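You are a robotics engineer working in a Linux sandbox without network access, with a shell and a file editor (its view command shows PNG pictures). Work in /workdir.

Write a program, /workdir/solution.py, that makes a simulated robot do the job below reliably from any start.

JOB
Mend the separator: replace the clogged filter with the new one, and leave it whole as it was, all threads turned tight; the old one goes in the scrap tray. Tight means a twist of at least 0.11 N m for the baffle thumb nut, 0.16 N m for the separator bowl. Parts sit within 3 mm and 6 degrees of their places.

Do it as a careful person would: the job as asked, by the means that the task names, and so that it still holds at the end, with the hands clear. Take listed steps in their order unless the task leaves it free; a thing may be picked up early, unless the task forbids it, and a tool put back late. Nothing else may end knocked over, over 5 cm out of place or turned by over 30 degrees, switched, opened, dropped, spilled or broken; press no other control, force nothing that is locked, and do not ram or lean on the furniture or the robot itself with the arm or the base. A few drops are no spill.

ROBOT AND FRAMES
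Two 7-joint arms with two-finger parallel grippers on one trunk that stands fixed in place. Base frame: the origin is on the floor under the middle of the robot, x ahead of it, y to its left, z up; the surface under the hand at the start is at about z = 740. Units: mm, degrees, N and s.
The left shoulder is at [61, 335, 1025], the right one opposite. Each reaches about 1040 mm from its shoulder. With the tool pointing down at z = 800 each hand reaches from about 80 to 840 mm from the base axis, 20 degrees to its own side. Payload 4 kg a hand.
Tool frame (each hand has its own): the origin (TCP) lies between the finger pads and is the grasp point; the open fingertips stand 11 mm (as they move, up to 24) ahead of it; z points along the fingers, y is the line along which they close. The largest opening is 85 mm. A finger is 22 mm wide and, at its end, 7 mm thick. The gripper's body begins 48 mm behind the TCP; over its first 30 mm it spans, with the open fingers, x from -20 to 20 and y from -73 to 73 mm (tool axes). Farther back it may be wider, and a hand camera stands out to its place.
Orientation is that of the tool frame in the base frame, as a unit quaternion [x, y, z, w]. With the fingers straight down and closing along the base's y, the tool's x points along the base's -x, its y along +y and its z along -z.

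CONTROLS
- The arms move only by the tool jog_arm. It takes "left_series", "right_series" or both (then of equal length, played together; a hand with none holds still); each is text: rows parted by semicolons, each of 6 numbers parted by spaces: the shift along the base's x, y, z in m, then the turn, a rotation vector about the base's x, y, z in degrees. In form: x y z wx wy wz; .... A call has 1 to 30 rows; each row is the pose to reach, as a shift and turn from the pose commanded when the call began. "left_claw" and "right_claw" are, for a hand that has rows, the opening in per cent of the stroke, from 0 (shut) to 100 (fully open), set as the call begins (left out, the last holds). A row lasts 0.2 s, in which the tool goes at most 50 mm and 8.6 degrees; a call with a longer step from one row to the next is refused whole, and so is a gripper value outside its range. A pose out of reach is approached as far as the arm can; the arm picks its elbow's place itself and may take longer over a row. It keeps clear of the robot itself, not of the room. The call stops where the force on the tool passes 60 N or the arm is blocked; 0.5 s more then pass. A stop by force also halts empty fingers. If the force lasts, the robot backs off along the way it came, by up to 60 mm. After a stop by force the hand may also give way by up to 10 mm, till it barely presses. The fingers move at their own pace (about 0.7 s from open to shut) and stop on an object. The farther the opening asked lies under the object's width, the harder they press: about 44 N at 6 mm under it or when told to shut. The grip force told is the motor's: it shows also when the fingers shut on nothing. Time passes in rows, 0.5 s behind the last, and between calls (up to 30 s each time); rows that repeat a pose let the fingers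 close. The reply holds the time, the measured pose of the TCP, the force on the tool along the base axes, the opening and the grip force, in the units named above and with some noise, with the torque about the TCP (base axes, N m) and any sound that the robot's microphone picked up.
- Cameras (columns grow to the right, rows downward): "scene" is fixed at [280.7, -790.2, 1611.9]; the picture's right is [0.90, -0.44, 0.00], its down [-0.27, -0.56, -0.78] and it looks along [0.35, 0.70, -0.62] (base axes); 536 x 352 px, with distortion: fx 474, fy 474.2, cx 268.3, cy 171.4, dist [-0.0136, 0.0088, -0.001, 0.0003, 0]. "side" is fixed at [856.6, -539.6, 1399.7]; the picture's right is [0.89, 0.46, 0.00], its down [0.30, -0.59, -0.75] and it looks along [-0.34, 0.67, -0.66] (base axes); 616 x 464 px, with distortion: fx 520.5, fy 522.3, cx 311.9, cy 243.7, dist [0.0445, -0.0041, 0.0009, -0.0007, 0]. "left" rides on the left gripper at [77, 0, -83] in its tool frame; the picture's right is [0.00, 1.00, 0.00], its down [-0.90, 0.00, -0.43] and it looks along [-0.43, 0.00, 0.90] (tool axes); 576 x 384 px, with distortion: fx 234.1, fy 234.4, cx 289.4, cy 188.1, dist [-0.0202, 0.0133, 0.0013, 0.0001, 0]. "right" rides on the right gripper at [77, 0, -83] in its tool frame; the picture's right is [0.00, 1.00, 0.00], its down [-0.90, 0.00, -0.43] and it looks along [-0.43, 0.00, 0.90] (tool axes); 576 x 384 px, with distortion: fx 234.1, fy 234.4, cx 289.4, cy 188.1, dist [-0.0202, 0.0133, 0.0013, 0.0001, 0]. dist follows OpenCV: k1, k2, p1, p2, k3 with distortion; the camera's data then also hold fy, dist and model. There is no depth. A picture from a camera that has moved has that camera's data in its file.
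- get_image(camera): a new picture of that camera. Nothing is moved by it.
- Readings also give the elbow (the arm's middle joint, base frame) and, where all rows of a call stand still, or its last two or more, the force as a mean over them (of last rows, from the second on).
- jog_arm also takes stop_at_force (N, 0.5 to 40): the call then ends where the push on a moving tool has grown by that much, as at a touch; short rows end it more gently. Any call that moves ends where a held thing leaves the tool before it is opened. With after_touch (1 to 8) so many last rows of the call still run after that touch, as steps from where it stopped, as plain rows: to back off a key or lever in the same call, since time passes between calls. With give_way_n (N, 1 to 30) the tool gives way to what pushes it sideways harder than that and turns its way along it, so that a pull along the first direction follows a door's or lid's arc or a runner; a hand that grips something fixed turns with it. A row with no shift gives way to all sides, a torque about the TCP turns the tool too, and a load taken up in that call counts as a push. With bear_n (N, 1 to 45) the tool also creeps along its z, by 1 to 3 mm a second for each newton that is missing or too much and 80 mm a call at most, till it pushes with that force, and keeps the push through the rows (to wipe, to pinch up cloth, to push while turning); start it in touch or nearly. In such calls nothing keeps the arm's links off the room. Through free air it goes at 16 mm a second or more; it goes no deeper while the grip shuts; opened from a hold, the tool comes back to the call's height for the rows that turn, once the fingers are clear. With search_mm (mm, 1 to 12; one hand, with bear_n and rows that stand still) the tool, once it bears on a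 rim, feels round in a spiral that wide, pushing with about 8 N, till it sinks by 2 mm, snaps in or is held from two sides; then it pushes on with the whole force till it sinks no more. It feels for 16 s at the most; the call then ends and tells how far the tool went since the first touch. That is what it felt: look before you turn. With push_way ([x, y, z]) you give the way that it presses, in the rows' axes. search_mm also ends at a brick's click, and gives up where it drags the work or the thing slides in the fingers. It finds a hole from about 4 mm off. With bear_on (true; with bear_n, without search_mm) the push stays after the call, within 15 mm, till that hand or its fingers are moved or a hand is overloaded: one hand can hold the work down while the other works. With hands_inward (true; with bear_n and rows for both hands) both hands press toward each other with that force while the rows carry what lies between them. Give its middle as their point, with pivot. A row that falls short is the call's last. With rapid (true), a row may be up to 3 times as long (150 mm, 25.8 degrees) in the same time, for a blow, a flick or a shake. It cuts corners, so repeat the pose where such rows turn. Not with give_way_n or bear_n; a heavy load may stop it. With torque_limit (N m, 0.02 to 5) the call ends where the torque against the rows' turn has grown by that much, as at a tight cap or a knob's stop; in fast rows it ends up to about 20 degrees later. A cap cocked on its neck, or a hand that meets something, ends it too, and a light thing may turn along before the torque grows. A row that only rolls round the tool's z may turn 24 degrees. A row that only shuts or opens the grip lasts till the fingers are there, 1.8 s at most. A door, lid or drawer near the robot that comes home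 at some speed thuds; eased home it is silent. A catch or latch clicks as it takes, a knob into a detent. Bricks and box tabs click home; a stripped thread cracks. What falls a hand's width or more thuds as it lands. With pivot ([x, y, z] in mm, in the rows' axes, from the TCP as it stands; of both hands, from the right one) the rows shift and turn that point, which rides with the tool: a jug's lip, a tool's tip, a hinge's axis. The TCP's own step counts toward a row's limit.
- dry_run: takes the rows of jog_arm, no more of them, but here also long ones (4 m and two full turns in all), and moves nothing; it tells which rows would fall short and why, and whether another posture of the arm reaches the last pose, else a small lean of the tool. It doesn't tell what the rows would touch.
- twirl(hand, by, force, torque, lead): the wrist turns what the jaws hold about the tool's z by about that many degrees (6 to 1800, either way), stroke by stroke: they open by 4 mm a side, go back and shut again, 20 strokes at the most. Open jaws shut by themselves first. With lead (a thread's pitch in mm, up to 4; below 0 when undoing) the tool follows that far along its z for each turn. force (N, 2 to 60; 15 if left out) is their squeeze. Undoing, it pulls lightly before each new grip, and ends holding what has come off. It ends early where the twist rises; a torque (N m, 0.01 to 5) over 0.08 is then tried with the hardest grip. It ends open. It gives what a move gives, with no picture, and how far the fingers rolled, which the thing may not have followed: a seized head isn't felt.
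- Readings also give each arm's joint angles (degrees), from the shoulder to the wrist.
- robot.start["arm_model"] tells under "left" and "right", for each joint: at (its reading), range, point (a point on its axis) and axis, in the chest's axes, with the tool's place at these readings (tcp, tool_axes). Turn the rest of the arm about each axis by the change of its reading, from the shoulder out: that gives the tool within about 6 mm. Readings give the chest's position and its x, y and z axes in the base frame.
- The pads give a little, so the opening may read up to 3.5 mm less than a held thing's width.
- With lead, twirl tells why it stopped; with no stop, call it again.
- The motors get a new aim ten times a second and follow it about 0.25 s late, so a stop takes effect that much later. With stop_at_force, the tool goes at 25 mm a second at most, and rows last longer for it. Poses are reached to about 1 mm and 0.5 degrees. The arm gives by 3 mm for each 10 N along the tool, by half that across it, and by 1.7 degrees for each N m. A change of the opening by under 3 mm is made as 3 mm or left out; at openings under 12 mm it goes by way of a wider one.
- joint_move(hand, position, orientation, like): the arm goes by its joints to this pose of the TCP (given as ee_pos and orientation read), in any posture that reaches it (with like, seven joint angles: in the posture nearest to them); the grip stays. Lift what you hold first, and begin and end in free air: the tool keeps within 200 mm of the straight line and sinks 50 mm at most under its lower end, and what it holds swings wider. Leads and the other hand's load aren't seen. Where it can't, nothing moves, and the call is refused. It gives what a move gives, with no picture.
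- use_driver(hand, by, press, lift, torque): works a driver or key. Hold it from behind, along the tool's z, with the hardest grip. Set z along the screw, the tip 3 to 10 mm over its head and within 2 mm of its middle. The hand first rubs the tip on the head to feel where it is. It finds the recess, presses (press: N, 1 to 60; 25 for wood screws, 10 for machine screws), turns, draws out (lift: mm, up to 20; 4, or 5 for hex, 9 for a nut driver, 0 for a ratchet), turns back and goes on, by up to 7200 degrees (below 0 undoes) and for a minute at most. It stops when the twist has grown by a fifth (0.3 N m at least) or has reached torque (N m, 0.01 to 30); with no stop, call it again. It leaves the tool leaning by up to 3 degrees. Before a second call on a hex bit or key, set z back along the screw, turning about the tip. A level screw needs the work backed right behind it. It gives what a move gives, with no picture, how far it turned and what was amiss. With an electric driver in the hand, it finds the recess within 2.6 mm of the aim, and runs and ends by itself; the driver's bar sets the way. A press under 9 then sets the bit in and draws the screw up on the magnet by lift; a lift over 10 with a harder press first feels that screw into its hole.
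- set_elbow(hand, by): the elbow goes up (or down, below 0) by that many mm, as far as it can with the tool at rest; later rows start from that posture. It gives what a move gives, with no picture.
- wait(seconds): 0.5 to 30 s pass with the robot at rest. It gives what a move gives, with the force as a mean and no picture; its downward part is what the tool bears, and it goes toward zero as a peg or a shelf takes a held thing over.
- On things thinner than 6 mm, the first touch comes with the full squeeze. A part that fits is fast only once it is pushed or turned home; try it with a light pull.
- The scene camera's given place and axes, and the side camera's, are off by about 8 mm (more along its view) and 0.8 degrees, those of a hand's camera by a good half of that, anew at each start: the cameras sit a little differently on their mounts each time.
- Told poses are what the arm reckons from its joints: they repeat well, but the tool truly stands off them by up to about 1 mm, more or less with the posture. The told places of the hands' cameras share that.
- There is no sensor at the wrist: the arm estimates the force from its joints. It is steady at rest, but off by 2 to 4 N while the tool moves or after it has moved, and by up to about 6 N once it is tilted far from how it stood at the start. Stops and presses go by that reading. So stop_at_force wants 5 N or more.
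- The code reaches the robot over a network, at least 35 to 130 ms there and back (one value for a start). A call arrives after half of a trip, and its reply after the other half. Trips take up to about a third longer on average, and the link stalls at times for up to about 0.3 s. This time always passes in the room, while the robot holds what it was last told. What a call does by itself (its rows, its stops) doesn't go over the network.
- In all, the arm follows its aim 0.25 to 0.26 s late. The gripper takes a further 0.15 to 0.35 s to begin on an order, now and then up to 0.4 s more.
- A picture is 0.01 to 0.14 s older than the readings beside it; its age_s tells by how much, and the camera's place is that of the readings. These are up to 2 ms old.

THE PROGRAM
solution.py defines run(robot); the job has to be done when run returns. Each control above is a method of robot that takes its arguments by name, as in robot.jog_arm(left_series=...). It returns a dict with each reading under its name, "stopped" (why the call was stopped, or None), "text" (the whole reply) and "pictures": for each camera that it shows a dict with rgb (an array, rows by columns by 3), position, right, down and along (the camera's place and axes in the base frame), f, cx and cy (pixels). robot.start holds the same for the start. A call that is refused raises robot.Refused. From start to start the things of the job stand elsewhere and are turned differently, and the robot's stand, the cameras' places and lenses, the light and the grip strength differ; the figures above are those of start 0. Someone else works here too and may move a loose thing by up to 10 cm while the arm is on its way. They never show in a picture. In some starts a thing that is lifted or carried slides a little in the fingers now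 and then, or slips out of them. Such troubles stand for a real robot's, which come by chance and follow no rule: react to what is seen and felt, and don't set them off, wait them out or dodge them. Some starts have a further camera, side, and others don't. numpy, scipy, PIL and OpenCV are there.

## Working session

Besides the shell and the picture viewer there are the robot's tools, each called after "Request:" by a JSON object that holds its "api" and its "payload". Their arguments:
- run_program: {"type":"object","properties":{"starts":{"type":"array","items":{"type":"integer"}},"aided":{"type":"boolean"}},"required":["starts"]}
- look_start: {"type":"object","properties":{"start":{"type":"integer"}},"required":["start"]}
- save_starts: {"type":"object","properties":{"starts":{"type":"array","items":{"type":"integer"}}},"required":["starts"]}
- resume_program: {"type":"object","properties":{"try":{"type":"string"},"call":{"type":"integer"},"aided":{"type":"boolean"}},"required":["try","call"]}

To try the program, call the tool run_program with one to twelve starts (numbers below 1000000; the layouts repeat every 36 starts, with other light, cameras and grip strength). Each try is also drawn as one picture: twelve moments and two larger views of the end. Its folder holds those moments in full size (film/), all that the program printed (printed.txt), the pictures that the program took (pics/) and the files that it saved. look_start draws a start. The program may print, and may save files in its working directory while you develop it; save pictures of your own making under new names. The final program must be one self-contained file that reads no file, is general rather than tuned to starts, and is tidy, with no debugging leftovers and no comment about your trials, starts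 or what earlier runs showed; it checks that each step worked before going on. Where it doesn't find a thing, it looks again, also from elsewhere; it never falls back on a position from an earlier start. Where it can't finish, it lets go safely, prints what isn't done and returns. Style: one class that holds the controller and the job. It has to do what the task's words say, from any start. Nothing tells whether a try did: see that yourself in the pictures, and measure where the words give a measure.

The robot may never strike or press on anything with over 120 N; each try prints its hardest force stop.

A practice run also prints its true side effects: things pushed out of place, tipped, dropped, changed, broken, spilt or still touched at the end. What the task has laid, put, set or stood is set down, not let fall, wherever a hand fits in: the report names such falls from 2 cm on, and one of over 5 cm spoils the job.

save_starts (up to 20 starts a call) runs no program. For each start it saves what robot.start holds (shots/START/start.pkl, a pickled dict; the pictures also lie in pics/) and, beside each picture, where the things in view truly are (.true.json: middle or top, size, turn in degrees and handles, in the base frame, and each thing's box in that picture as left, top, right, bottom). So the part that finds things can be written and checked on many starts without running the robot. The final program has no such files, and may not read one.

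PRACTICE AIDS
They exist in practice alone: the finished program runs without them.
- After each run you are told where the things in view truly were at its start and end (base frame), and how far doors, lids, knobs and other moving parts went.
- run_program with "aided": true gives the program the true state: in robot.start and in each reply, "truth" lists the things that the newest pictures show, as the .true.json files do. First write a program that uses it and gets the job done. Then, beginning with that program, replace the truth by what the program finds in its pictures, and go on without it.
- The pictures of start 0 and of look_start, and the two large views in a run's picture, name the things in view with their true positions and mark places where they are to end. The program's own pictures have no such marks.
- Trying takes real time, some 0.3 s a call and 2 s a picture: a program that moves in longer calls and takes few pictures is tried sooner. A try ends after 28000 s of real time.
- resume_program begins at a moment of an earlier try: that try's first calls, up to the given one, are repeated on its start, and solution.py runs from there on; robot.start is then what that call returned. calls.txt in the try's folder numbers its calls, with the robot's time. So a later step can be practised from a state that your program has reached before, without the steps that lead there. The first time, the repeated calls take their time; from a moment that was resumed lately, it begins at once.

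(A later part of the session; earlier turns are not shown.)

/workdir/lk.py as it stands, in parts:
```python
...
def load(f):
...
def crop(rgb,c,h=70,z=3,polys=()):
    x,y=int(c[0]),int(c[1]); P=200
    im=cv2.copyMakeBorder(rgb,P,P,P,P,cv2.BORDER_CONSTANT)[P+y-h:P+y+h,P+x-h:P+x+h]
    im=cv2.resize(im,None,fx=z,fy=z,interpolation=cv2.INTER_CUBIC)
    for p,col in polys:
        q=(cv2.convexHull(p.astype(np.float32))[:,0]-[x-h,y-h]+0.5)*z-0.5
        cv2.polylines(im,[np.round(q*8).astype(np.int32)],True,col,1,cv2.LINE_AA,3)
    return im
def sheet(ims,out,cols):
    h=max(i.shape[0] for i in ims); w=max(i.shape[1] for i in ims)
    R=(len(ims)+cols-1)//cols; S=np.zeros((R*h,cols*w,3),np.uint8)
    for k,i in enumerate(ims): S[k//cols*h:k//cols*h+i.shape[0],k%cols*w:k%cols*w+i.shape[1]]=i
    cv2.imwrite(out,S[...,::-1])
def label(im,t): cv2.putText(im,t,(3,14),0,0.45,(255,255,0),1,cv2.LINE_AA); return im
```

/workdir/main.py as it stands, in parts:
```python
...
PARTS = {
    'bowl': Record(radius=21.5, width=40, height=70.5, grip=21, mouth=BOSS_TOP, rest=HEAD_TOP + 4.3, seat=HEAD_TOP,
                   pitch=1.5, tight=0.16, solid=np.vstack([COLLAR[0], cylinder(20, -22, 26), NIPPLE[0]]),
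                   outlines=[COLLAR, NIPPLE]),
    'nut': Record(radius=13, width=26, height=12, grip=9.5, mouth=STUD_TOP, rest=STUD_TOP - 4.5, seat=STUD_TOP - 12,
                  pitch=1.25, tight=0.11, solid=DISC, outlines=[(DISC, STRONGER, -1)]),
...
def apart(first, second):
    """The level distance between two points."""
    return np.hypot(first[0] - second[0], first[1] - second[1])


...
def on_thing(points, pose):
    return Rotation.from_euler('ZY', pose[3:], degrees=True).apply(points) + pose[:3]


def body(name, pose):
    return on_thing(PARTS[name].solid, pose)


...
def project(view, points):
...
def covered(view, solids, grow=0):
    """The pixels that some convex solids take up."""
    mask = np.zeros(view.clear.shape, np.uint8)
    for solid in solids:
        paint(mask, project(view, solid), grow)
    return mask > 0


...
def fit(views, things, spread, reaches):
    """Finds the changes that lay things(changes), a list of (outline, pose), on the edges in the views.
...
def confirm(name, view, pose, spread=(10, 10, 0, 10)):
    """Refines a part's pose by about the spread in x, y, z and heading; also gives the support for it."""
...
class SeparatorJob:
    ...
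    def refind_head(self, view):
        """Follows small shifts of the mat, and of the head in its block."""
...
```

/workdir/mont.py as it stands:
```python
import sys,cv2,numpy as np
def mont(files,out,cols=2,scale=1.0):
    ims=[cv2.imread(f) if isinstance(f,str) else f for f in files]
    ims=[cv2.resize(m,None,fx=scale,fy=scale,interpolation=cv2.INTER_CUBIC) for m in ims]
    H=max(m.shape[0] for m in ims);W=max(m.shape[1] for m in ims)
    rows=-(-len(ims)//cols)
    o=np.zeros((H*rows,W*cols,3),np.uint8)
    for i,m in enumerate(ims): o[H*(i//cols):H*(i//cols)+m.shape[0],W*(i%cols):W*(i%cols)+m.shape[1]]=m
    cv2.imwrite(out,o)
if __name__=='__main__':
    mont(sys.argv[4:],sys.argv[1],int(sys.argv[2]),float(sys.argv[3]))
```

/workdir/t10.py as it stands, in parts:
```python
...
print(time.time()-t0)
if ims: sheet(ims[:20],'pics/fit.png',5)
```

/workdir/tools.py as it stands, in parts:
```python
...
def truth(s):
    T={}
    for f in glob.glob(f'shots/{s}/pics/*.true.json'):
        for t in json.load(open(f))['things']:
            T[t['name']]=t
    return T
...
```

```bash
cd /workdir; cat > t12.py <<'E'
from lk import *
# t12.py run name looks... : show confirm of truth pose
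ims=[]
for a in sys.argv[1:]:
    r,n,lo,hi=a.split(':'); n=n.replace('_',' ')
    for f in sorted(glob.glob(f'runs/{r}/look*.pkl')):
        if not int(lo)<=int(f[-7:-4])<=int(hi): continue
        d=load(f); j=d.job; v=d.view
        if not d.truth[n]: continue
        P=j.poses.get(n, np.r_[d.truth[n]['centre'],0,0])
        if apart(P,j.head)<6: j.refind_head(v); P=np.r_[j.head[:2],P[2],0,0]; p,s=confirm(n,v,P,(0,0,5))
        else: p,s=confirm(n,v,P)
        ins=covered(v,[body(n,p)])&(v.clear>0)
        if ins.sum()<20: continue
        print(f[5:-4],d.stack[-2:],P,p,d.truth[n]['centre'],d.truth[n]['tilt'],round(s,2),'tint %.2f red %.2f shade %.2f'%(np.median(v.tint[ins]),np.median(v.redness[ins]),np.percentile(v.shade[ins],80)))
        ims.append(label(crop(d.pic['rgb'],project(v,p[None,:3])[0],80,1.9,[(project(v,on_thing(o[0],p)),(255,0,0)) for o in PARTS[n].outlines]),f[7:-4]))
sheet(ims[:12],'pics/fit.png',4)
E
python t12.py 020_start6:old_filter:165:190 020_start19:bowl:592:645
```

```text
020_start6/look172 ['reach_round', 'inspect'] [ 713.31 -100.    807.      0.      0.  ] [ 713.31 -100.    806.38    0.      0.  ] [715.0, -100.0, 807.0] 0 0.0 tint -0.27 red 1.19 shade 0.96
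020_start6/look175 ['reach_round', 'inspect'] [713.37 -99.87 807.     0.     0.  ] [713.37 -99.87 806.46   0.     0.  ] [715.0, -100.0, 807.0] 0 0.0 tint -0.31 red 1.20 shade 0.68
020_start6/look182 ['locate', 'inspect'] [713.5  -99.98 807.     0.     0.  ] [713.5  -99.98 806.59   0.     0.  ] [715.0, -100.0, 807.0] 0 0.0 tint -0.31 red 1.20 shade 0.67
020_start6/look185 ['locate', 'inspect'] [713.44 -99.94 807.     0.     0.  ] [713.44 -99.94 806.28   0.     0.  ] [715.0, -100.0, 807.0] 0 0.0 tint -0.27 red 1.19 shade 0.94
020_start6/look190 ['locate', 'search'] [713.32 -99.88 807.     0.     0.  ] [713.32 -99.88 808.17   0.     0.  ] [715.0, -100.0, 807.0] 0 0.71 tint -0.28 red 1.23 shade 1.28
020_start19/look601 ['set_down', 'recheck'] [ 634.42 -118.93  783.25    0.      0.  ] [ 627.97 -118.03  783.25    0.      0.  ] [637.0, -117.0, 769.0] 92 0.11 tint 0.01 red 0.98 shade 1.45
020_start19/look608 ['locate', 'search'] [ 637. -117.  769.    0.    0.] [ 641.05 -119.37  769.      0.      0.  ] [637.0, -117.0, 769.0] 92 0.06 tint 0.01 red 0.99 shade 1.51
020_start19/look612 ['pick', 'recheck'] [ 636.82 -116.93  769.5    29.78   90.  ] [ 637.15 -116.39  769.5    29.91   90.  ] [637.0, -117.0, 769.0] 92 0.76 tint 0.02 red 0.97 shade 1.38
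020_start19/look618 ['pick', 'recheck'] [ 637.15 -116.39  769.5    29.91   90.  ] [ 637.27 -116.46  769.5    29.94   90.  ] [637.0, -117.0, 769.0] 92 0.56 tint 0.06 red 0.94 shade 1.31
020_start19/look630 ['set_down', 'recheck'] [ 624.64 -124.33  783.25    0.      0.  ] [ 624.86 -123.68  783.25    0.      0.  ] [624.0, -124.0, 783.0] 0 0.21 tint 0.01 red 0.99 shade 1.36
020_start19/look637 ['locate', 'search'] [ 624. -124.  783.    0.    0.] [ 623.89 -123.46  783.      0.      0.  ] [624.0, -124.0, 783.0] 0 0.28 tint 0.03 red 0.97 shade 1.36
020_start19/look641 ['locate', 'search'] [ 624. -124.  783.    0.    0.] [ 624.34 -123.28  783.      0.      0.  ] [624.0, -124.0, 783.0] 0 0.45 tint 0.07 red 0.91 shade 0.96
020_start19/look644 ['locate', 'search'] [ 624. -124.  783.    0.    0.] [ 624.88 -123.32  783.      0.      0.  ] [624.0, -124.0, 783.0] 0 0.64 tint 0.07 red 0.92 shade 1.39
```

View /workdir/pics/fit.png

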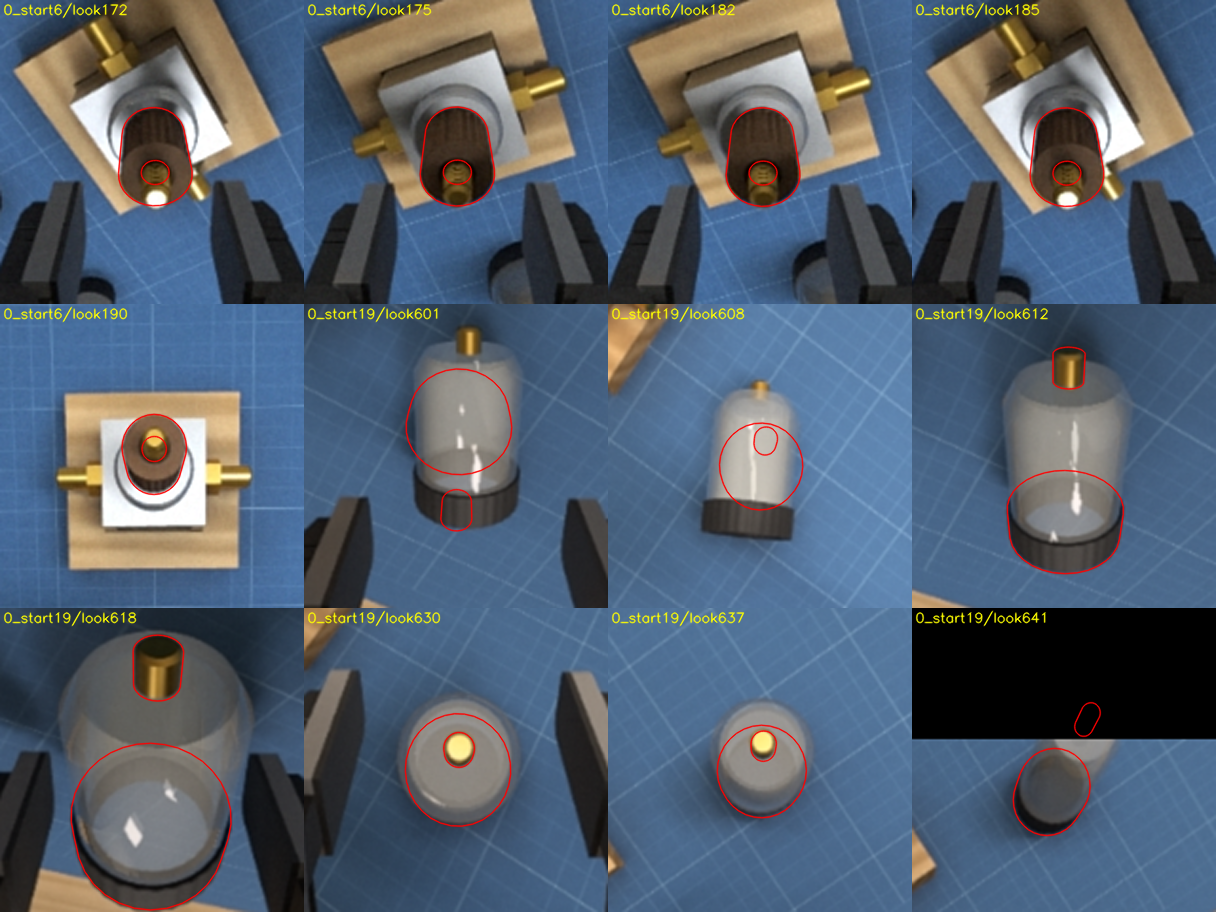

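```bash
cd /workdir && wc -l main.py dbg.py && sed -n 1,420p main.py
```

```text
 1114 main.py
   63 dbg.py
 1177 total
"""Replaces the clogged filter of an air separator and screws the separator together again.

Units are mm, degrees, N and N m, in the base frame.
A stance of the hand is (x, y, z, heading, tilt): the heading is the direction of the hand's camera
side, and the tilt raises that side. A pose of a thing is (x, y, z, heading, lean): its middle, and
how far its axis leans from upright toward the heading.
"""
from contextlib import suppress
from types import SimpleNamespace as Record

import cv2
import numpy as np
from scipy.optimize import least_squares
from scipy.spatial.transform import Rotation

# Heights of the work place and of the separator's head, which lies loose in a wooden block.
TABLE = 740.0
MAT = TABLE + 8
TRAY_FLOOR, TRAY_RIM = MAT + 4, MAT + 22
BLOCK_TOP, PORT_AXIS, HEAD_TOP, BOSS_TOP, STUD_TOP = MAT + 16, MAT + 26, MAT + 36, MAT + 46, MAT + 84
POCKET_PLAY = 0.9

# The arm: from the TCP back to the wrist, the longest stretch to the wrist, the last joint's range.
WRIST, STRETCH, ROLL_LIMIT = 309.5, 733.0, 166.0
# The hand: its camera's place, the tilts that keep it off the table, its widest gap, its longest turn.
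CAMERA = np.array([77.0, 0.0, -83.0])
LEAST_TILT, MOST_TILT = -35, 55
FULL_GAP, STROKE = 85.0, 280.0

UP = np.array([0.0, 0.0, 1.0, 0.0, 0.0])
# Channels of a view; the last two are the weaker and the stronger of the first two.
RED, BLUE, WEAKER, STRONGER = range(4)


# ---- solids

def cylinder(radius, low, high):
    angle = np.linspace(0, 2 * np.pi, 32, endpoint=False)
    rim = radius * np.c_[np.cos(angle), np.sin(angle)]
    return np.vstack([np.c_[rim, np.full(32, z)] for z in (low, high)])


def box(x, y, z, pitch=np.inf):
    """Points that fill a box at the given pitch; without one, its corners."""
    axes = [np.linspace(a, b, max(2, int(np.ceil(abs(b - a) / pitch)) + 1)) for a, b in (x, y, z)]
    return np.stack(np.meshgrid(*axes), -1).reshape(-1, 3)


def fingertip(gap):
    """How far the fingertips stand ahead of the TCP."""
    return np.sqrt(57.5 ** 2 - (gap / 2 - 5.5) ** 2) - 33


def finger_solids(gap, pitch=np.inf):
    tip, half = fingertip(gap), gap / 2
    finger = [box((-11, 11), (half, half + 8), (tip, tip - 38), pitch),
              box((-11, 11), (half + 8, half + 14), (tip - 20, tip - 38), pitch),
              box((-20, 20), (half - 3, half + 30), (tip - 38, -50), pitch)]
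    return finger + [solid * [1, -1, 1] for solid in finger] + [box((-20, 20), (-73, 73), (-48, -70), pitch)]


def hand_points(gap):
    body = [box((-56, 45), (-45, 45), (-82, -240), 25), box((68, 104), (-15, 15), (-77, -115), 15)]
    return np.vstack(finger_solids(gap, 13) + body)


# The block, the ports, the head and the stud, about the middle of the block's face.
STAND = [box((-41, 41), (-41, 41), (-16, 0)), box((-44, 44), (-8, 8), (2, 18)),
         box((-23, 23), (-23, 23), (0, 30)), cylinder(4, 0, STUD_TOP - BLOCK_TOP)]

# An outline is (points of a convex solid, channel, +1 if the solid is the brighter side).
BLOCK_FACE = (box((-40.1, 40.1), (-40.1, 40.1), (0, 0)), RED, 1)
HEAD_FACE = (box((-22, 22), (-22, 22), (0, 0)), BLUE, 1)
PORTS = [(cylinder(5, 30 * side, 43 * side)[:, ::-1] + [0, 0, PORT_AXIS - HEAD_TOP], BLUE, -1) for side in (1, -1)]
COLLAR = (cylinder(21.5, -35.2, -22.2), STRONGER, -1)
NIPPLE = (cylinder(4.5, 26.9, 35.1), BLUE, -1)
DISC, TUBE, BORE = cylinder(13, -6, 6), cylinder(11, -13, 13), (cylinder(4.2, 11.5, 11.5), RED, -1)

# grip is the height of the pads' hold over the foot. The foot is at mouth where the part meets what
# it goes onto, at rest when it is only laid on, and at seat when it is in its place.
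FILTER = dict(radius=11, width=22, height=26, grip=15, mouth=STUD_TOP, rest=BOSS_TOP, seat=BOSS_TOP, pitch=0)
PARTS = {
    'bowl': Record(radius=21.5, width=40, height=70.5, grip=21, mouth=BOSS_TOP, rest=HEAD_TOP + 4.3, seat=HEAD_TOP,
                   pitch=1.5, tight=0.16, solid=np.vstack([COLLAR[0], cylinder(20, -22, 26), NIPPLE[0]]),
                   outlines=[COLLAR, NIPPLE]),
    'nut': Record(radius=13, width=26, height=12, grip=9.5, mouth=STUD_TOP, rest=STUD_TOP - 4.5, seat=STUD_TOP - 12,
                  pitch=1.25, tight=0.11, solid=DISC, outlines=[(DISC, STRONGER, -1)]),
    'old filter': Record(**FILTER, solid=TUBE, outlines=[(TUBE, STRONGER, -1), BORE]),
    'new filter': Record(**FILTER, solid=TUBE, outlines=[(TUBE, WEAKER, 1), BORE]),
}


# ---- stances and poses

def nearest_turn(angle, reference):
    return reference + (angle - reference + 180) % 360 - 180


def direction(heading):
    return np.array([np.cos(np.radians(heading)), np.sin(np.radians(heading)), 0, 0, 0])


def apart(first, second):
    """The level distance between two points."""
    return np.hypot(first[0] - second[0], first[1] - second[1])


def line(start, end, step, spin=7.0):
    way = end - start
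    count = int(np.ceil(max(np.linalg.norm(way[:3]) / step, np.linalg.norm(way[3:]) / spin, 1)))
    return list(np.linspace(start, end, count + 1)[1:])


def tool_axes(stance):
    return Rotation.from_euler('ZYX', [stance[3], -stance[4], 180], degrees=True)


def on_tool(points, stance):
    return tool_axes(stance).apply(points) + stance[:3]


def on_thing(points, pose):
    return Rotation.from_euler('ZY', pose[3:], degrees=True).apply(points) + pose[:3]


def body(name, pose):
    return on_thing(PARTS[name].solid, pose)


def upright(name, point, foot):
    return np.r_[point[:2], foot + PARTS[name].height / 2, 0, 0]


def resting(name, pose, floor):
    """The pose in which a part comes to rest on a floor when it is let go."""
    part = PARTS[name]
    if abs(pose[4]) > 45:
        return np.r_[pose[:2], floor + part.radius, pose[3] + 180 * (pose[4] < 0), 90]
    return upright(name, on_thing([0, 0, -part.height / 2], pose), floor)


def upright_tilt(pose, stance):
    """The tilt of the hand at which a part that is gripped in that pose and stance stands upright."""
    return stance[4] + pose[4] * np.sign(direction(pose[3]) @ direction(stance[3]))


def off_floor(name, stance, floor):
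    """Raises a stance till the fingertips, shut on a part, are clear of a floor."""
    tip = fingertip(PARTS[name].width)
    return stance + UP * max(floor + 1.5 - on_tool([[11, 0, tip], [-11, 0, tip]], stance)[:, 2].min(), 0)


def gripping(name, pose, heading, tilt):
    """The stance that has the pads on a resting part."""
    part, stance = PARTS[name], np.r_[0, 0, 0, heading, tilt]
    hold = on_thing([0, 0, part.grip - part.height / 2], pose)
    stance[:3] = hold - on_tool([0, 0, fingertip(part.width) - 8], stance)
    return off_floor(name, stance, body(name, pose)[:, 2].min())


# ---- pictures

def view_of(picture, mount):
    """A picture with its camera; mount is the shift and turn by which the camera sits off its told place."""
    rgb = np.asarray(picture['rgb'], np.float32)
    light = cv2.split(cv2.GaussianBlur((rgb / 255) ** 2.2, (0, 0), 0.6))[::2]
    red, green, blue = cv2.split(cv2.GaussianBlur(rgb, (0, 0), 0.8))
    blueness = (blue - red) / (blue + red + 10)
    mat = blueness >= min(0.15, blueness.max())
    clear = np.zeros(red.shape, np.float32)
    clear[4:-4, 4:-4] = 1
    axes = Rotation.from_matrix(np.array([picture[name] for name in ('right', 'down', 'along')]).T).as_matrix()
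    return Record(light=[*light, np.minimum(*light), np.maximum(*light)], clear=clear, mat=mat,
                  tint=blueness - np.median(blueness[mat]) + 0.33, redness=red / (green + 5),
                  shade=red / (np.median(green[mat]) + 1), position=np.array(picture['position'], float),
                  axes=axes, mount=mount, focal=np.array([picture['f'], picture.get('fy', picture['f'])]),
                  centre=np.array([picture['cx'], picture['cy']]),
                  dist=np.array(picture.get('dist', np.zeros(5)), float))


def camera_of(view):
    return (view.position + view.axes @ view.mount[:3],
            view.axes @ Rotation.from_rotvec(view.mount[3:], degrees=True).as_matrix())


def project(view, points):
    origin, axes = camera_of(view)
    local = (points - origin) @ axes
    x, y = np.clip(local[:, :2] / np.maximum(local[:, 2:], 1), -3, 3).T
    k1, k2, p1, p2, k3 = view.dist
    r = x * x + y * y
    gain = 1 + r * (k1 + r * (k2 + r * k3))
    bent = np.c_[x * gain + 2 * p1 * x * y + p2 * (r + 2 * x * x), y * gain + 2 * p2 * x * y + p1 * (r + 2 * y * y)]
    return bent * view.focal + view.centre


def on_level(view, pixel, height):
    """Where the ray through a pixel meets a level plane."""
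    origin, axes = camera_of(view)
    bent = ((np.asarray(pixel, float) - view.centre) / view.focal).reshape(1, 1, 2)
    ray = axes @ np.r_[cv2.undistortPoints(bent, np.eye(3), view.dist)[0, 0], 1]
    return origin + ray * (height - origin[2]) / min(ray[2], -1e-3)


def sample(image, pixels):
    """The image's values at an array (rows, columns, 2) of pixels; zero outside of it."""
    return cv2.remap(image.astype(np.float32, copy=False), pixels.astype(np.float32), None, cv2.INTER_LINEAR)


def map_of(view, image, height):
    """An image laid out on a level plane in cells of 4 mm, and the cells' places."""
    cells = np.stack(np.meshgrid(np.arange(300, 1000, 4.0), np.arange(-700, 700, 4.0), [height]), -1)[:, :, 0]
    pixels = project(view, cells.reshape(-1, 3)).reshape(*cells.shape[:2], 2)
    return sample(image * view.clear, pixels), cells


def paint(mask, pixels, grow=0):
    hull = np.round(cv2.convexHull(pixels.astype(np.float32)) * 8).astype(np.int32)
    cv2.fillConvexPoly(mask, hull, 1, shift=3)
    if grow:
        cv2.polylines(mask, [hull], True, 1, 2 * grow, shift=3)
    return mask


def covered(view, solids, grow=0):
    """The pixels that some convex solids take up."""
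    mask = np.zeros(view.clear.shape, np.uint8)
    for solid in solids:
        paint(mask, project(view, solid), grow)
    return mask > 0


def contour(pixels):
    """Even steps round the hull of some pixels: the two hull corners of each, its place and normal."""
    first = cv2.convexHull(pixels.astype(np.float32), returnPoints=False)[:, 0]
    second = np.roll(first, -1)
    side = pixels[second] - pixels[first]
    length = np.linalg.norm(side, axis=1) + 1e-9
    end = np.cumsum(length)
    way = np.arange(int(np.clip(end[-1] / 1.5, 12, 200))) + 0.5
    way *= end[-1] / len(way)
    k = np.searchsorted(end, way)
    along = side[k] / length[k, None]
    return first[k], second[k], pixels[second[k]] - along * (end[k] - way)[:, None], along[:, ::-1] * [1, -1]


def contrast(view, outlines, pose):
    """How well the outlines of a thing divide the picture, from -1 to 1 for each."""
    total = 0
    for points, channel, sign in outlines:
        _, _, place, normal = contour(project(view, on_thing(points, pose)))
        inner, outer = sample(view.light[channel], np.stack([place - 1.5 * normal, place + 1.5 * normal]))
        total += np.clip(sign * 2.5 * (inner - outer) / (inner + outer + 0.004), -1, 1).mean()
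    return total


def edges(view, pixels, channel, sign, reach):
    """Edge points within reach of an outline, each with its hull corners, and the count looked for."""
    first, second, place, normal = contour(pixels)
    offset = np.arange(-reach - 3, reach + 3.1, 0.5)
    profile = sample(view.light[channel], place[:, None] + offset[:, None] * normal[:, None])
    slope = sign * (profile[:, :-4] - profile[:, 4:])
    step = slope / (profile[:, :-4] + profile[:, 4:] + 0.004)
    offset, row, window = offset[2:-2], np.arange(len(place)), np.arange(-4, 5)
    peak = 4 + np.argmax((slope * np.abs(step) * np.exp(-(offset / reach) ** 2))[:, 4:-4], axis=1)
    for _ in range(3):
        peak = np.clip(peak + np.sign(slope[row, peak + 1] - slope[row, peak - 1]).astype(int), 4, len(offset) - 5)
    weight = np.maximum(slope[row[:, None], peak[:, None] + window] - 0.35 * slope[row, peak, None], 0) + 1e-9
    found = place + normal * (offset[peak] + 0.5 * (weight @ window) / weight.sum(1))[:, None]
    visible = sample(view.clear, place[None])[0] > 0.9
    good = visible & (step[row, peak] > 0.1)
    return first[good], second[good], found[good], max(visible.sum(), 0.7 * len(place))


def distances(pixels, first, second, found):
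    side, way = pixels[second] - pixels[first], found - pixels[first]
    return (way[:, 0] * side[:, 1] - way[:, 1] * side[:, 0]) / (np.linalg.norm(side, axis=1) + 1e-9)


def fit(views, things, spread, reaches):
    """Finds the changes that lay things(changes), a list of (outline, pose), on the edges in the views.

    Also gives the support: the share of the outlines that then lies on an edge.
    """
    def drawn(values):
        placed = things(values)
        return [(view, project(view, on_thing(points, pose)), *colour)
                for view in views for (points, *colour), pose in placed]

    def misfit(values):
        return np.concatenate([distances(outline[1], *mark[:3]) for outline, mark in zip(drawn(values), marks)]
                              + [values / spread])

    changes = np.zeros(len(spread))
    for reach in reaches:
        marks = [edges(*outline, reach) for outline in drawn(changes)]
        result = least_squares(misfit, changes, loss='soft_l1' if reach > 3 else 'cauchy', f_scale=reach / 4,
                               ftol=1e-4, max_nfev=20)
        changes = result.x
    return changes, (np.abs(result.fun[:-len(spread)]) < 1).sum() / max(sum(mark[3] for mark in marks), 30)


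def stands_out(name, view):
    """The pixels whose colour may be that of a part, and is not that of the mat, the table or the tray."""
    if name == 'old filter':
        return (view.tint < 0) & (view.redness > 1.15) & (view.redness < 2.1) & (view.shade < 1.5)
    mat = view.mat.astype(np.float32)
    level = cv2.blur(view.tint * mat, (91, 91)) / np.maximum(cv2.blur(mat, (91, 91)), 1e-3)
    return (view.tint < np.maximum(level - 0.12, 0.12)) & (view.tint > -0.16)


def coloured_as(name, view, pose):
    """Whether the colours within a part's silhouette are that part's."""
    inside = covered(view, [body(name, pose)]) & (view.clear > 0)
    if inside.sum() < 20:
        return False
    tint, shade = np.median(view.tint[inside]), np.percentile(view.shade[inside], 80)
    return {'old filter': tint < -0.15 and 1.2 < np.median(view.redness[inside]) < 2.1,
            'new filter': abs(tint) < 0.16 and shade > 0.85,
            'nut': abs(tint) < 0.16 and shade < 1.1,
            'bowl': tint > -0.15}[name]


def confirm(name, view, pose, spread=(10, 10, 0, 10)):
    """Refines a part's pose by about the spread in x, y, z and heading; also gives the support for it."""
    free = np.flatnonzero(spread[:4 if pose[4] else 3])
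    freedoms = np.eye(5)[free]
    changes, support = fit([view], lambda values: [(outline, pose + values @ freedoms)
                                                   for outline in PARTS[name].outlines],
                           np.array(spread, float)[free], (6, 3, 2))
    pose = pose + changes @ freedoms
    return pose, support * coloured_as(name, view, pose)


def matched(name, view, evidence, pose):
    """Shifts a pose to where its silhouette covers most evidence; gives the share covered and the pose."""
    pixels = project(view, body(name, pose))
    corner = np.floor(pixels.min(0)).astype(int)
    size = np.minimum(np.ceil(pixels.max(0)).astype(int) - corner + 1, 300)
    slack = int(size.max() * 0.6)
    shape = paint(np.zeros(size[::-1], np.uint8), pixels - corner).astype(np.float32)
    patch = sample(evidence, np.stack(np.meshgrid(*[np.arange(-slack, n + slack) for n in size]), -1) + corner)
    _, amount, _, shift = cv2.minMaxLoc(cv2.matchTemplate(patch, shape, cv2.TM_CCORR))
    middle = project(view, pose[None, :3])[0] + shift - slack
    return amount / (shape.sum() + 1), np.r_[on_level(view, middle, pose[2]), pose[3:]]


def best_pose(name, view, blob, unknown, standing):
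    """The (score, pose) that best explains a blob of pixels as a part, standing about there or lying."""
    evidence = np.where(unknown, 0, blob - 0.5).astype(np.float32)
    floor = standing[2] - PARTS[name].height / 2
    lying = sorted((matched(name, view, evidence, resting(name, np.r_[standing[:3], turn, 90], floor))
                    for turn in range(0, 360, 15)), key=lambda match: -match[0])
    scored = []
    for _, pose in [matched(name, view, evidence, standing)] + lying[:6]:
        pose, support = confirm(name, view, pose)
        shown = covered(view, [body(name, pose)]) & ~unknown
        overlap = (shown & blob).sum() / (shown | blob).sum()
        scored.append(((support > 0.3) * ((support + overlap) / 2 + 0.08 * (pose[4] == 0)), pose))
    return max(scored, key=lambda match: match[0])


def spot_block(views):
    """The place of a wooden square with the blue mat all round it, or None."""
    radius = 4 * np.hypot(*np.mgrid[-22:23, -22:23])
    inner, outer = [((radius > a) & (radius < b)).astype(np.float32) for a, b in ((30, 40), (60, 84))]
    best, most = None, 0.3
    for view in views:
        wood, cells = map_of(view, (view.tint < -0.1) & (view.redness < 1.7), BLOCK_TOP)
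        mat, _ = map_of(view, view.mat, BLOCK_TOP)
        score = cv2.filter2D(wood, -1, inner / inner.sum()) * cv2.filter2D(mat, -1, outer / outer.sum())
        if score.max() > most:
            best, most = cells.reshape(-1, 3)[score.argmax()], score.max()
    return best


def spot_tray(view):
    """The pose of the red tray, or None if the view doesn't show most of it."""
    red, cells = map_of(view, view.redness > 2.1, TRAY_RIM - 4)
    closed = cv2.morphologyEx((red > 0.5).astype(np.uint8), cv2.MORPH_CLOSE, np.ones((5, 5)))
    count, labels, stats, _ = cv2.connectedComponentsWithStats(closed)
    if count < 2:
        return None
    places = cells[labels == 1 + stats[1:, cv2.CC_STAT_AREA].argmax()][:, :2]
    middle, size, angle = cv2.minAreaRect(places.astype(np.float32))
    if 100 < max(size) < 145 and 70 < min(size) < 112:
        return np.r_[middle, TRAY_RIM, angle + 90 * (size[1] > size[0]), 0]
    return None


class SeparatorJob:
    """Drives one arm through the job while the other stands aside.

    A step that goes wrong raises RuntimeError; it is then begun again after a new look at its part.
    """

    def __init__(self, robot):
        self.robot, self.now = robot, robot.start
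        self.hand = self.shoulder = self.winding = self.aim = self.aim_axes = None
        self.mount = np.zeros(6)
        self.block = self.head = self.tray = self.mat_edges = None
        self.away = 0.0
        self.poses = {}
        self.held = self.hold = None

    # ---- the arm

    def read(self, name):
        return np.array(self.now[f'{self.hand}_{name}'], float)

    def use(self, hand):
        model = self.robot.start['arm_model'][hand]
        self.hand = hand
        self.shoulder = np.array(model['point'][1]) + self.robot.start['chest position']
        self.winding = np.sign(model['axis'][6][2])
        self.resync()

    def bearing(self, point):
        return np.degrees(np.arctan2(point[1] - self.shoulder[1], point[0] - self.shoulder[0]))
```

```bash
cd /workdir && sed -n 420,800p main.py
```

```text
    def stretch(self, stance):
        return np.linalg.norm(on_tool([0, 0, -WRIST], stance) - self.shoulder)

    def roll_room(self, way):
        """How far the heading may still turn up (+1) or down (-1)."""
        return ROLL_LIMIT - way * self.winding * self.read('joint angles')[6]

    def headings(self, point):
        """Headings that the wrist allows over a point; they include those square to the block."""
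        return self.away + 15 * (np.round((self.bearing(point) - self.away) / 15) + np.arange(-9, 10))

    def measured(self):
        position, side = self.read('ee_pos'), Rotation.from_quat(self.read('orientation')).apply([1, 0, 0])
        wound = self.bearing(position) + self.winding * self.read('joint angles')[6]
        heading = nearest_turn(np.degrees(np.arctan2(side[1], side[0])), wound)
        return np.r_[position, heading, np.degrees(np.arcsin(side[2]))]

    def resync(self):
        """Counts further rows from where the tool is, not from where it was sent."""
        self.aim, self.aim_axes = self.measured(), Rotation.from_quat(self.read('orientation'))

    def rest(self):
        self.now = self.robot.wait(seconds=0.5)

    def follow(self, path, **options):
        """Sends the stances as rows; false if the arm stopped or fell well short."""
        for first in range(0, len(path), 24):
            rows, last = [], np.zeros(3)
            for stance in path[first:first + 24]:
                turn = (tool_axes(stance) * self.aim_axes.inv()).as_rotvec(degrees=True)
                if turn @ last < -1000:
                    turn *= 1 - 360 / np.linalg.norm(turn)
                last = turn
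                rows.append(' '.join(f'{value:.5f}' for value in np.r_[(stance[:3] - self.aim[:3]) / 1000, turn]))
            self.now = self.robot.jog_arm(**{f'{self.hand}_series': '; '.join(rows)}, **options)
            self.aim, self.aim_axes = np.array(stance), tool_axes(stance)
            failed = self.now['stopped'] or np.linalg.norm(self.measured() - stance) > 10
            if failed or 'out of reach' in self.now['text']:
                self.resync()
            if failed:
                return False
        return True

    def move(self, stance, step=20.0, **options):
        done = self.follow(line(self.aim, stance, step), **options)
        self.check_hold()
        return done

    def settle(self, stance, within=0.7):
        """Moves to a stance and corrects till the reading agrees with it."""
        for _ in range(5):
            if np.abs(stance - self.aim).max() > 0.01:
                self.move(stance)
            self.rest()
            self.resync()
            if apart(stance, self.aim) < within and abs(stance[2] - self.aim[2]) < 1:
                break

    def lower(self, depth):
        """Goes down till the tool touches something twice at one height; false if it doesn't within that depth."""
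        goal, touch = self.aim - depth * UP, np.inf
        while not self.move(goal, 1.5, stop_at_force=6):
            if touch - self.aim[2] < 1:
                return True
            touch = self.aim[2]
        return False

    def reach_down(self, stance):
        """Brings the open fingers straight down round a part."""
        self.settle(np.r_[stance[:2], self.aim[2], stance[3:]])
        if not any(self.move(stance, 5, stop_at_force=8) or self.aim[2] < stance[2] + 2.5 for _ in range(2)):
            raise RuntimeError('the fingers met something on their way down')
        self.settle(stance)

    def stand(self, stance):
        """Brings the arm to a stance by its joints, with its elbow up and its wrist unwound."""
        bearing = self.bearing(stance)
        like = [self.winding * bearing, 25, 0, 80, 0, 70, self.winding * (stance[3] - bearing)]
        self.now = self.robot.joint_move(hand=self.hand, position=list(stance[:3]),
                                         orientation=list(tool_axes(stance).as_quat()), like=like)
        self.resync()

    # ---- the grip

    def set_gap(self, gap):
        self.now = self.robot.jog_arm(**{f'{self.hand}_series': '0 0 0 0 0 0',
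                                         f'{self.hand}_claw': 100 * min(gap / FULL_GAP, 1)})

    def grips(self, name):
        if self.read('finger_force') < 5:
            self.rest()
        return abs(self.read('finger_gap') - PARTS[name].width) < 4.5

    def squeeze(self, name):
        self.set_gap(PARTS[name].width - 10)
        if not self.grips(name):
            self.rest()
            if not self.grips(name):
                raise RuntimeError(f'the fingers did not close on the {name}')

    def take(self, name, pose):
        """Counts the gripped part, which is at that pose, as riding between the fingers."""
        stance = self.measured()
        offset = tool_axes(stance).inv().apply(pose[:3] - stance[:3]) * [1, 0, 1]
        self.held, self.hold = name, Record(offset=offset, tilt=upright_tilt(pose, stance))
        del self.poses[name]

    def release(self, floor):
        name, self.held = self.held, None
        self.poses[name] = resting(name, self.carried(self.measured()), floor)
        self.set_gap(PARTS[name].width + 12)

    def check_hold(self):
        name = self.held
        if name and not self.grips(name):
            self.release(MAT)
            raise RuntimeError(f'the {name} slipped out of the fingers')

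    def carried(self, stance):
        """The held part's pose when the hand has that stance."""
        return np.r_[on_tool(self.hold.offset, stance), stance[3], self.hold.tilt - stance[4]]

    def carrying(self, point, foot, heading, tilt):
        """The stance that brings the held part over a point, with its lowest edge at that height."""
        stance = np.r_[0, 0, 0, heading, tilt]
        pose = self.carried(stance)
        return stance + np.r_[point[:2] - pose[:2], foot - body(self.held, pose)[:, 2].min(), 0, 0]

    def foot(self):
        """The height of the held part's lowest edge."""
        return body(self.held, self.carried(self.measured()))[:, 2].min()

    # ---- finding a way among the things on the table

    def on_stud(self, pose):
        return apart(pose, self.head) < 6

    def in_tray(self, point):
        return self.tray is not None and all(
            abs((point[:2] - self.tray[:2]) @ direction(self.tray[3] + turn)[:2]) < half
            for turn, half in ((0, 58), (90, 43)))

    def beyond(self, points):
        """How far points lie behind the separator, across the mat."""
        return (points[..., :2] - self.block[:2]) @ direction(self.away)[:2]

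    def floor_at(self, point):
        if self.in_tray(point):
            return TRAY_FLOOR
        return MAT if self.mat_edges[0] < self.beyond(point) < self.mat_edges[1] else TABLE

    def obstacles(self, without):
        """Rounded boxes: x, y, heading, half length, half width, rounding, top. The leaflet is a stair of them."""
        at = self.block[[0, 1, 3]]
        boxes = [[*at, 40, 40, 0, BLOCK_TOP], [*at, 43, 8, 0, PORT_AXIS + 8], [*at, 22, 22, 0, HEAD_TOP],
                 [*at, 0, 0, 16, BOSS_TOP], [*at, 0, 0, 4, STUD_TOP]]
        for level in range(1, 7):
            middle = self.block + direction(self.away) * (self.mat_edges[1] + 80 + 28 * level)
            boxes.append([*middle[:2], self.away, 100, 260, 0, MAT + 45 * level])
        if self.tray is not None:
            for side, out, half in ((0, 58, 45), (90, 43, 60), (180, 58, 45), (270, 43, 60)):
                middle = self.tray + out * direction(self.tray[3] + side)
                boxes.append([*middle[:2], self.tray[3] + side, 1, half, 3, TRAY_RIM])
        for name, pose in self.poses.items():
            if name != without:
                part = PARTS[name]
                shape = (part.height / 2, part.radius, 0) if pose[4] else (0, 0, part.radius)
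                boxes.append([*pose[:2], pose[3], *shape, body(name, pose)[:, 2].max()])
        return np.array(boxes)

    def gaps(self, points, without=None):
        """For each point and obstacle, how far it is beside and above it."""
        x, y, heading, length, width, rounding, top = self.obstacles(without).T
        dx, dy = points[:, :1] - x, points[:, 1:2] - y
        cos, sin = np.cos(np.radians(heading)), np.sin(np.radians(heading))
        beside = np.hypot(np.maximum(np.abs(dx * cos + dy * sin) - length, 0),
                          np.maximum(np.abs(dy * cos - dx * sin) - width, 0)) - rounding
        return np.maximum(beside, 0), points[:, 2:] - top

    def moving_points(self, stance, gap):
        points = on_tool(hand_points(gap), stance)
        return np.vstack([points, body(self.held, self.carried(stance))]) if self.held else points

    def travel(self, stance, margin=8.0):
        """Goes up, across and down to a stance, or as near above it as is clear, also if a held part slides."""
        step = 25.0 if self.held else 40.0
        margin += 0.2 * PARTS[self.held].height if self.held else 0
        path = np.array([self.aim] + line(self.aim, stance, 20))
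        for point in path:
            points = self.moving_points(point, float(self.read('finger_gap')))
            beside, above = self.gaps(points)
            lowest = min(above[beside < 14].min(initial=np.inf), points[:, 2].min() - MAT - 12)
            point[2] += max(margin - lowest, 0)
        heights = np.pad(path[:, 2], 1, 'edge')
        heights = np.maximum(np.maximum(heights[:-2], heights[2:]), path[:, 2])
        end = path[-1].copy()
        path[:, 2] = np.minimum(np.maximum.accumulate(heights), np.maximum.accumulate(heights[::-1])[::-1])
        if path[0, 2] > self.aim[2] + 1:
            self.move(path[0])
        corners = [self.aim, *path[1:], end]
        arrived = self.follow([row for a, b in zip(corners, corners[1:]) for row in line(a, b, step, 7.1)])
        self.check_hold()
        if not arrived:
            raise RuntimeError('the arm could not get to where it had to')

    def best_stance(self, name, options):
        """Of some (cost, stance) for handling a part, the stance that is in reach, clear and least awkward."""
        best, least = None, np.inf
        for cost, stance in sorted(options, key=lambda option: option[0]):
            turn = abs(stance[3] - self.bearing(stance))
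            if cost > least or turn > 140 or self.stretch(stance) > STRETCH:
                continue
            cost += 0.02 * (turn + abs(stance[3] - self.aim[3])) + max(self.stretch(stance + 60 * UP) - 715, 0)
            if cost < least:
                beside, above = self.gaps(self.moving_points(stance, PARTS[name].width + 12), name)
                clearance = np.hypot(beside, np.maximum(above, 0)).min()
                cost += 60 / np.clip(clearance, 0.1, 15) - 4
                if clearance > 1.5 and cost < least:
                    best, least = stance, cost
        if best is None:
            raise RuntimeError(f'there is no room to handle the {name}')
        return best

    def free_spots(self, name):
        """Some (cost, point) on the mat near the separator where a part can stand and be gripped again."""
        spots = []
        for distance in range(95, 200, 15):
            for turn in range(0, 360, 15):
                point = self.block + distance * direction(self.away + turn)
                inside = min(self.beyond(point) - self.mat_edges[0], self.mat_edges[1] - self.beyond(point))
                room = self.gaps(point[None, :3])[0].min() - PARTS[name].radius
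                stretch = self.stretch(np.r_[point[:2], MAT + 80, 0, 0])
                lack = max(55 - room, 0) + max(45 - inside, 0) + max(stretch - 690, 0)
                if not self.in_tray(point):
                    spots.append((0.1 * (distance + 0.2 * (stretch + apart(point, self.aim)) + 4 * lack), point))
        return sorted(spots, key=lambda spot: spot[0])[:6]

    def above_head(self, height, heading):
        return np.r_[self.head[:2], height, heading, 0]

    def overlooking(self, point, height, turn=0):
        """The stance from which the camera, at that height over the mat, looks down on a point."""
        for tilt in (20, 28, 36, 44):
            stance = np.r_[0, 0, 0, self.away + turn, tilt]
            eye = np.r_[point[:2], MAT + height] - direction(stance[3])[:3] * height * (tilt - 10) / 60
            stance[:3] = eye - on_tool(CAMERA, stance)
            if self.stretch(stance) < STRETCH - 15:
                break
        return stance

    # ---- seeing

    def look(self):
        """A view from the hand at rest, in which the fingers and a held part count as hiding what is behind them."""
        self.rest()
        self.check_hold()
        view = view_of(self.robot.get_image(camera=self.hand)['pictures'][self.hand], self.mount)
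        solids = [on_tool(solid, self.measured()) for solid in finger_solids(float(self.read('finger_gap')))]
        if self.held:
            solids.append(body(self.held, self.carried(self.measured())))
        view.clear[covered(view, solids, 3)] = 0
        return view

    def calibrate(self, views):
        """Fits the block and the camera's mount to the views; the bowl's nipple shows where the head is."""
        def things(values):
            self.mount[:] = mount + values[:6]
            block = self.block + [*values[6:8], 0, values[8], 0]
            return [(BLOCK_FACE, block), (NIPPLE, upright('bowl', block[:2] + values[9:], HEAD_TOP))]

        mount = self.mount.copy()
        changes, support = fit(views, things, np.array([4, 4, 8, 0.4, 0.4, 0.4, 20, 20, 10, 0.5, 0.5]),
                               (12, 6, 3, 2, 2))
        if support < 0.3:
            raise RuntimeError('the separator was not seen clearly')
        (_, self.block), (_, bowl) = things(changes)
        self.head = np.r_[bowl[:2], HEAD_TOP, self.block[3], 0]

    def refind_head(self, view):
        """Follows small shifts of the mat, and of the head in its block."""
        def things(values):
            block = self.block + [*values[:2], 0, values[2], 0]
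            return [(BLOCK_FACE, block), (HEAD_FACE, block + [*values[3:5], HEAD_TOP - BLOCK_TOP, values[5], 0])]

        changes, support = fit([view], things, np.array([5, 5, 3, 0.2, 0.2, 0.7]), (6, 3, 2))
        if support > 0.3:
            changes[3:] *= np.hypot(*changes[3:5]) < POCKET_PLAY
            (_, self.block), (_, self.head) = things(changes)

    def head_lifted(self, view):
        return max(range(11), key=lambda rise: contrast(view, [HEAD_FACE, *PORTS], self.head + rise * UP)) > 3

    def seen_on_stud(self, name, view):
        """The height of a part's foot if the view shows it on the head, else None."""
        part = PARTS[name]
        if name == 'new filter':
            shank = covered(view, [on_thing(cylinder(4, 12, 20), self.head)])
            return part.seat if np.mean(view.tint[shank] < -0.25) < 0.15 else None
        poses = [upright(name, self.head, foot) for foot in np.arange(part.seat - 1, part.rest + 7)]
        pose = max(poses, key=lambda pose: contrast(view, part.outlines, pose))
        pose, support = confirm(name, view, pose, (0, 0, 5))
        return pose[2] - part.height / 2 if support > 0.3 else None

    def spot_part(self, name, view, least):
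        """The pose of a loose part that is in plain view and scores more than that; else None."""
        solids = [on_thing(solid, self.block) for solid in STAND]
        solids += [body(other, pose) for other, pose in self.poses.items() if other != name]
        unknown = (view.clear == 0) | covered(view, solids, 1)
        mask = cv2.morphologyEx((stands_out(name, view) & ~unknown).astype(np.uint8), cv2.MORPH_OPEN, np.ones((3, 3)))
        count, labels, stats, middles = cv2.connectedComponentsWithStats(mask)
        best = None
        for k in range(1, count):
            point = on_level(view, middles[k], MAT + PARTS[name].radius)
            standing = upright(name, point, self.floor_at(point))
            if (apart(point, self.block) < 480 and -300 < self.beyond(point) < self.mat_edges[1] + 25
                    and 0.3 < stats[k, cv2.CC_STAT_AREA] / (covered(view, [body(name, standing)]).sum() + 1) < 3):
                score, pose = best_pose(name, view, labels == k, unknown, standing)
                if score > least and sample(view.clear, project(view, body(name, pose))[None]).mean() > 0.8:
                    best, least = pose, score
        return best

    def note_loose_things(self, view):
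        """Updates the places of the tray and of the loose parts; it takes a clear sight to overrule a known one."""
        tray = spot_tray(view)
        if tray is not None:
            self.tray = tray
        for name in PARTS:
            known = self.poses.get(name)
            if name == self.held or known is not None and (self.on_stud(known) or confirm(name, view, known)[1] > 0.4):
                continue
            pose = self.spot_part(name, view, 0.6 if known is None else 0.75)
            if pose is not None:
                self.poses[name] = pose

    def recheck(self, name):
        """Makes sure from close by that a loose part is about where it is thought to be, and refines its pose."""
        pose, support = confirm(name, self.look(), self.poses[name])
        if support < 0.35 or apart(pose, self.poses[name]) > 6:
            raise RuntimeError(f'the {name} is not where it was expected')
        self.poses[name] = pose
        return pose

    def inspect(self, name):
        """Looks at the separator from just above; gives the height of the part's foot if it sits there, else None."""
        part, bearing = PARTS[name], self.bearing(self.head)
        heading = np.clip(self.aim[3], bearing - 135, bearing + 135)
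        self.set_gap(part.width + 12)
        for turn in (0, 80 if heading < bearing else -80):
            self.travel(self.above_head(max(part.rest + part.height, STUD_TOP) + 25, heading + turn), 3)
            view = self.look()
            self.refind_head(view)
            foot = self.seen_on_stud(name, view)
            if foot is not None:
                self.poses[name] = upright(name, self.head, foot)
                return foot
        return None

    def search(self, last, found, turn=0):
        """Looks down on a place, and then over the whole mat, till found() holds."""
        places = [(last, 240)] + [(self.block + distance * direction(self.away + side), 300)
                                  for distance, side in ((90, 180), (90, 0), (200, 90), (200, 270))]
        for point, height in places:
            stance = self.overlooking(point, height, turn)
            if self.stretch(stance) < STRETCH:
                self.travel(stance)
                self.note_loose_things(self.look())
                if found():
                    return True
        return False

    def locate(self, name, turn=0):
        """Finds a part anew, on the separator or loose; the turn of the hand varies the views."""
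        last = self.poses.pop(name, self.block)
        if apart(last, self.block) < 45 and self.inspect(name) is not None:
            return
        self.set_gap(FULL_GAP)
        if not self.search(last, lambda: name in self.poses, turn):
            raise RuntimeError(f'the {name} was not found')

    # ---- getting ready
```

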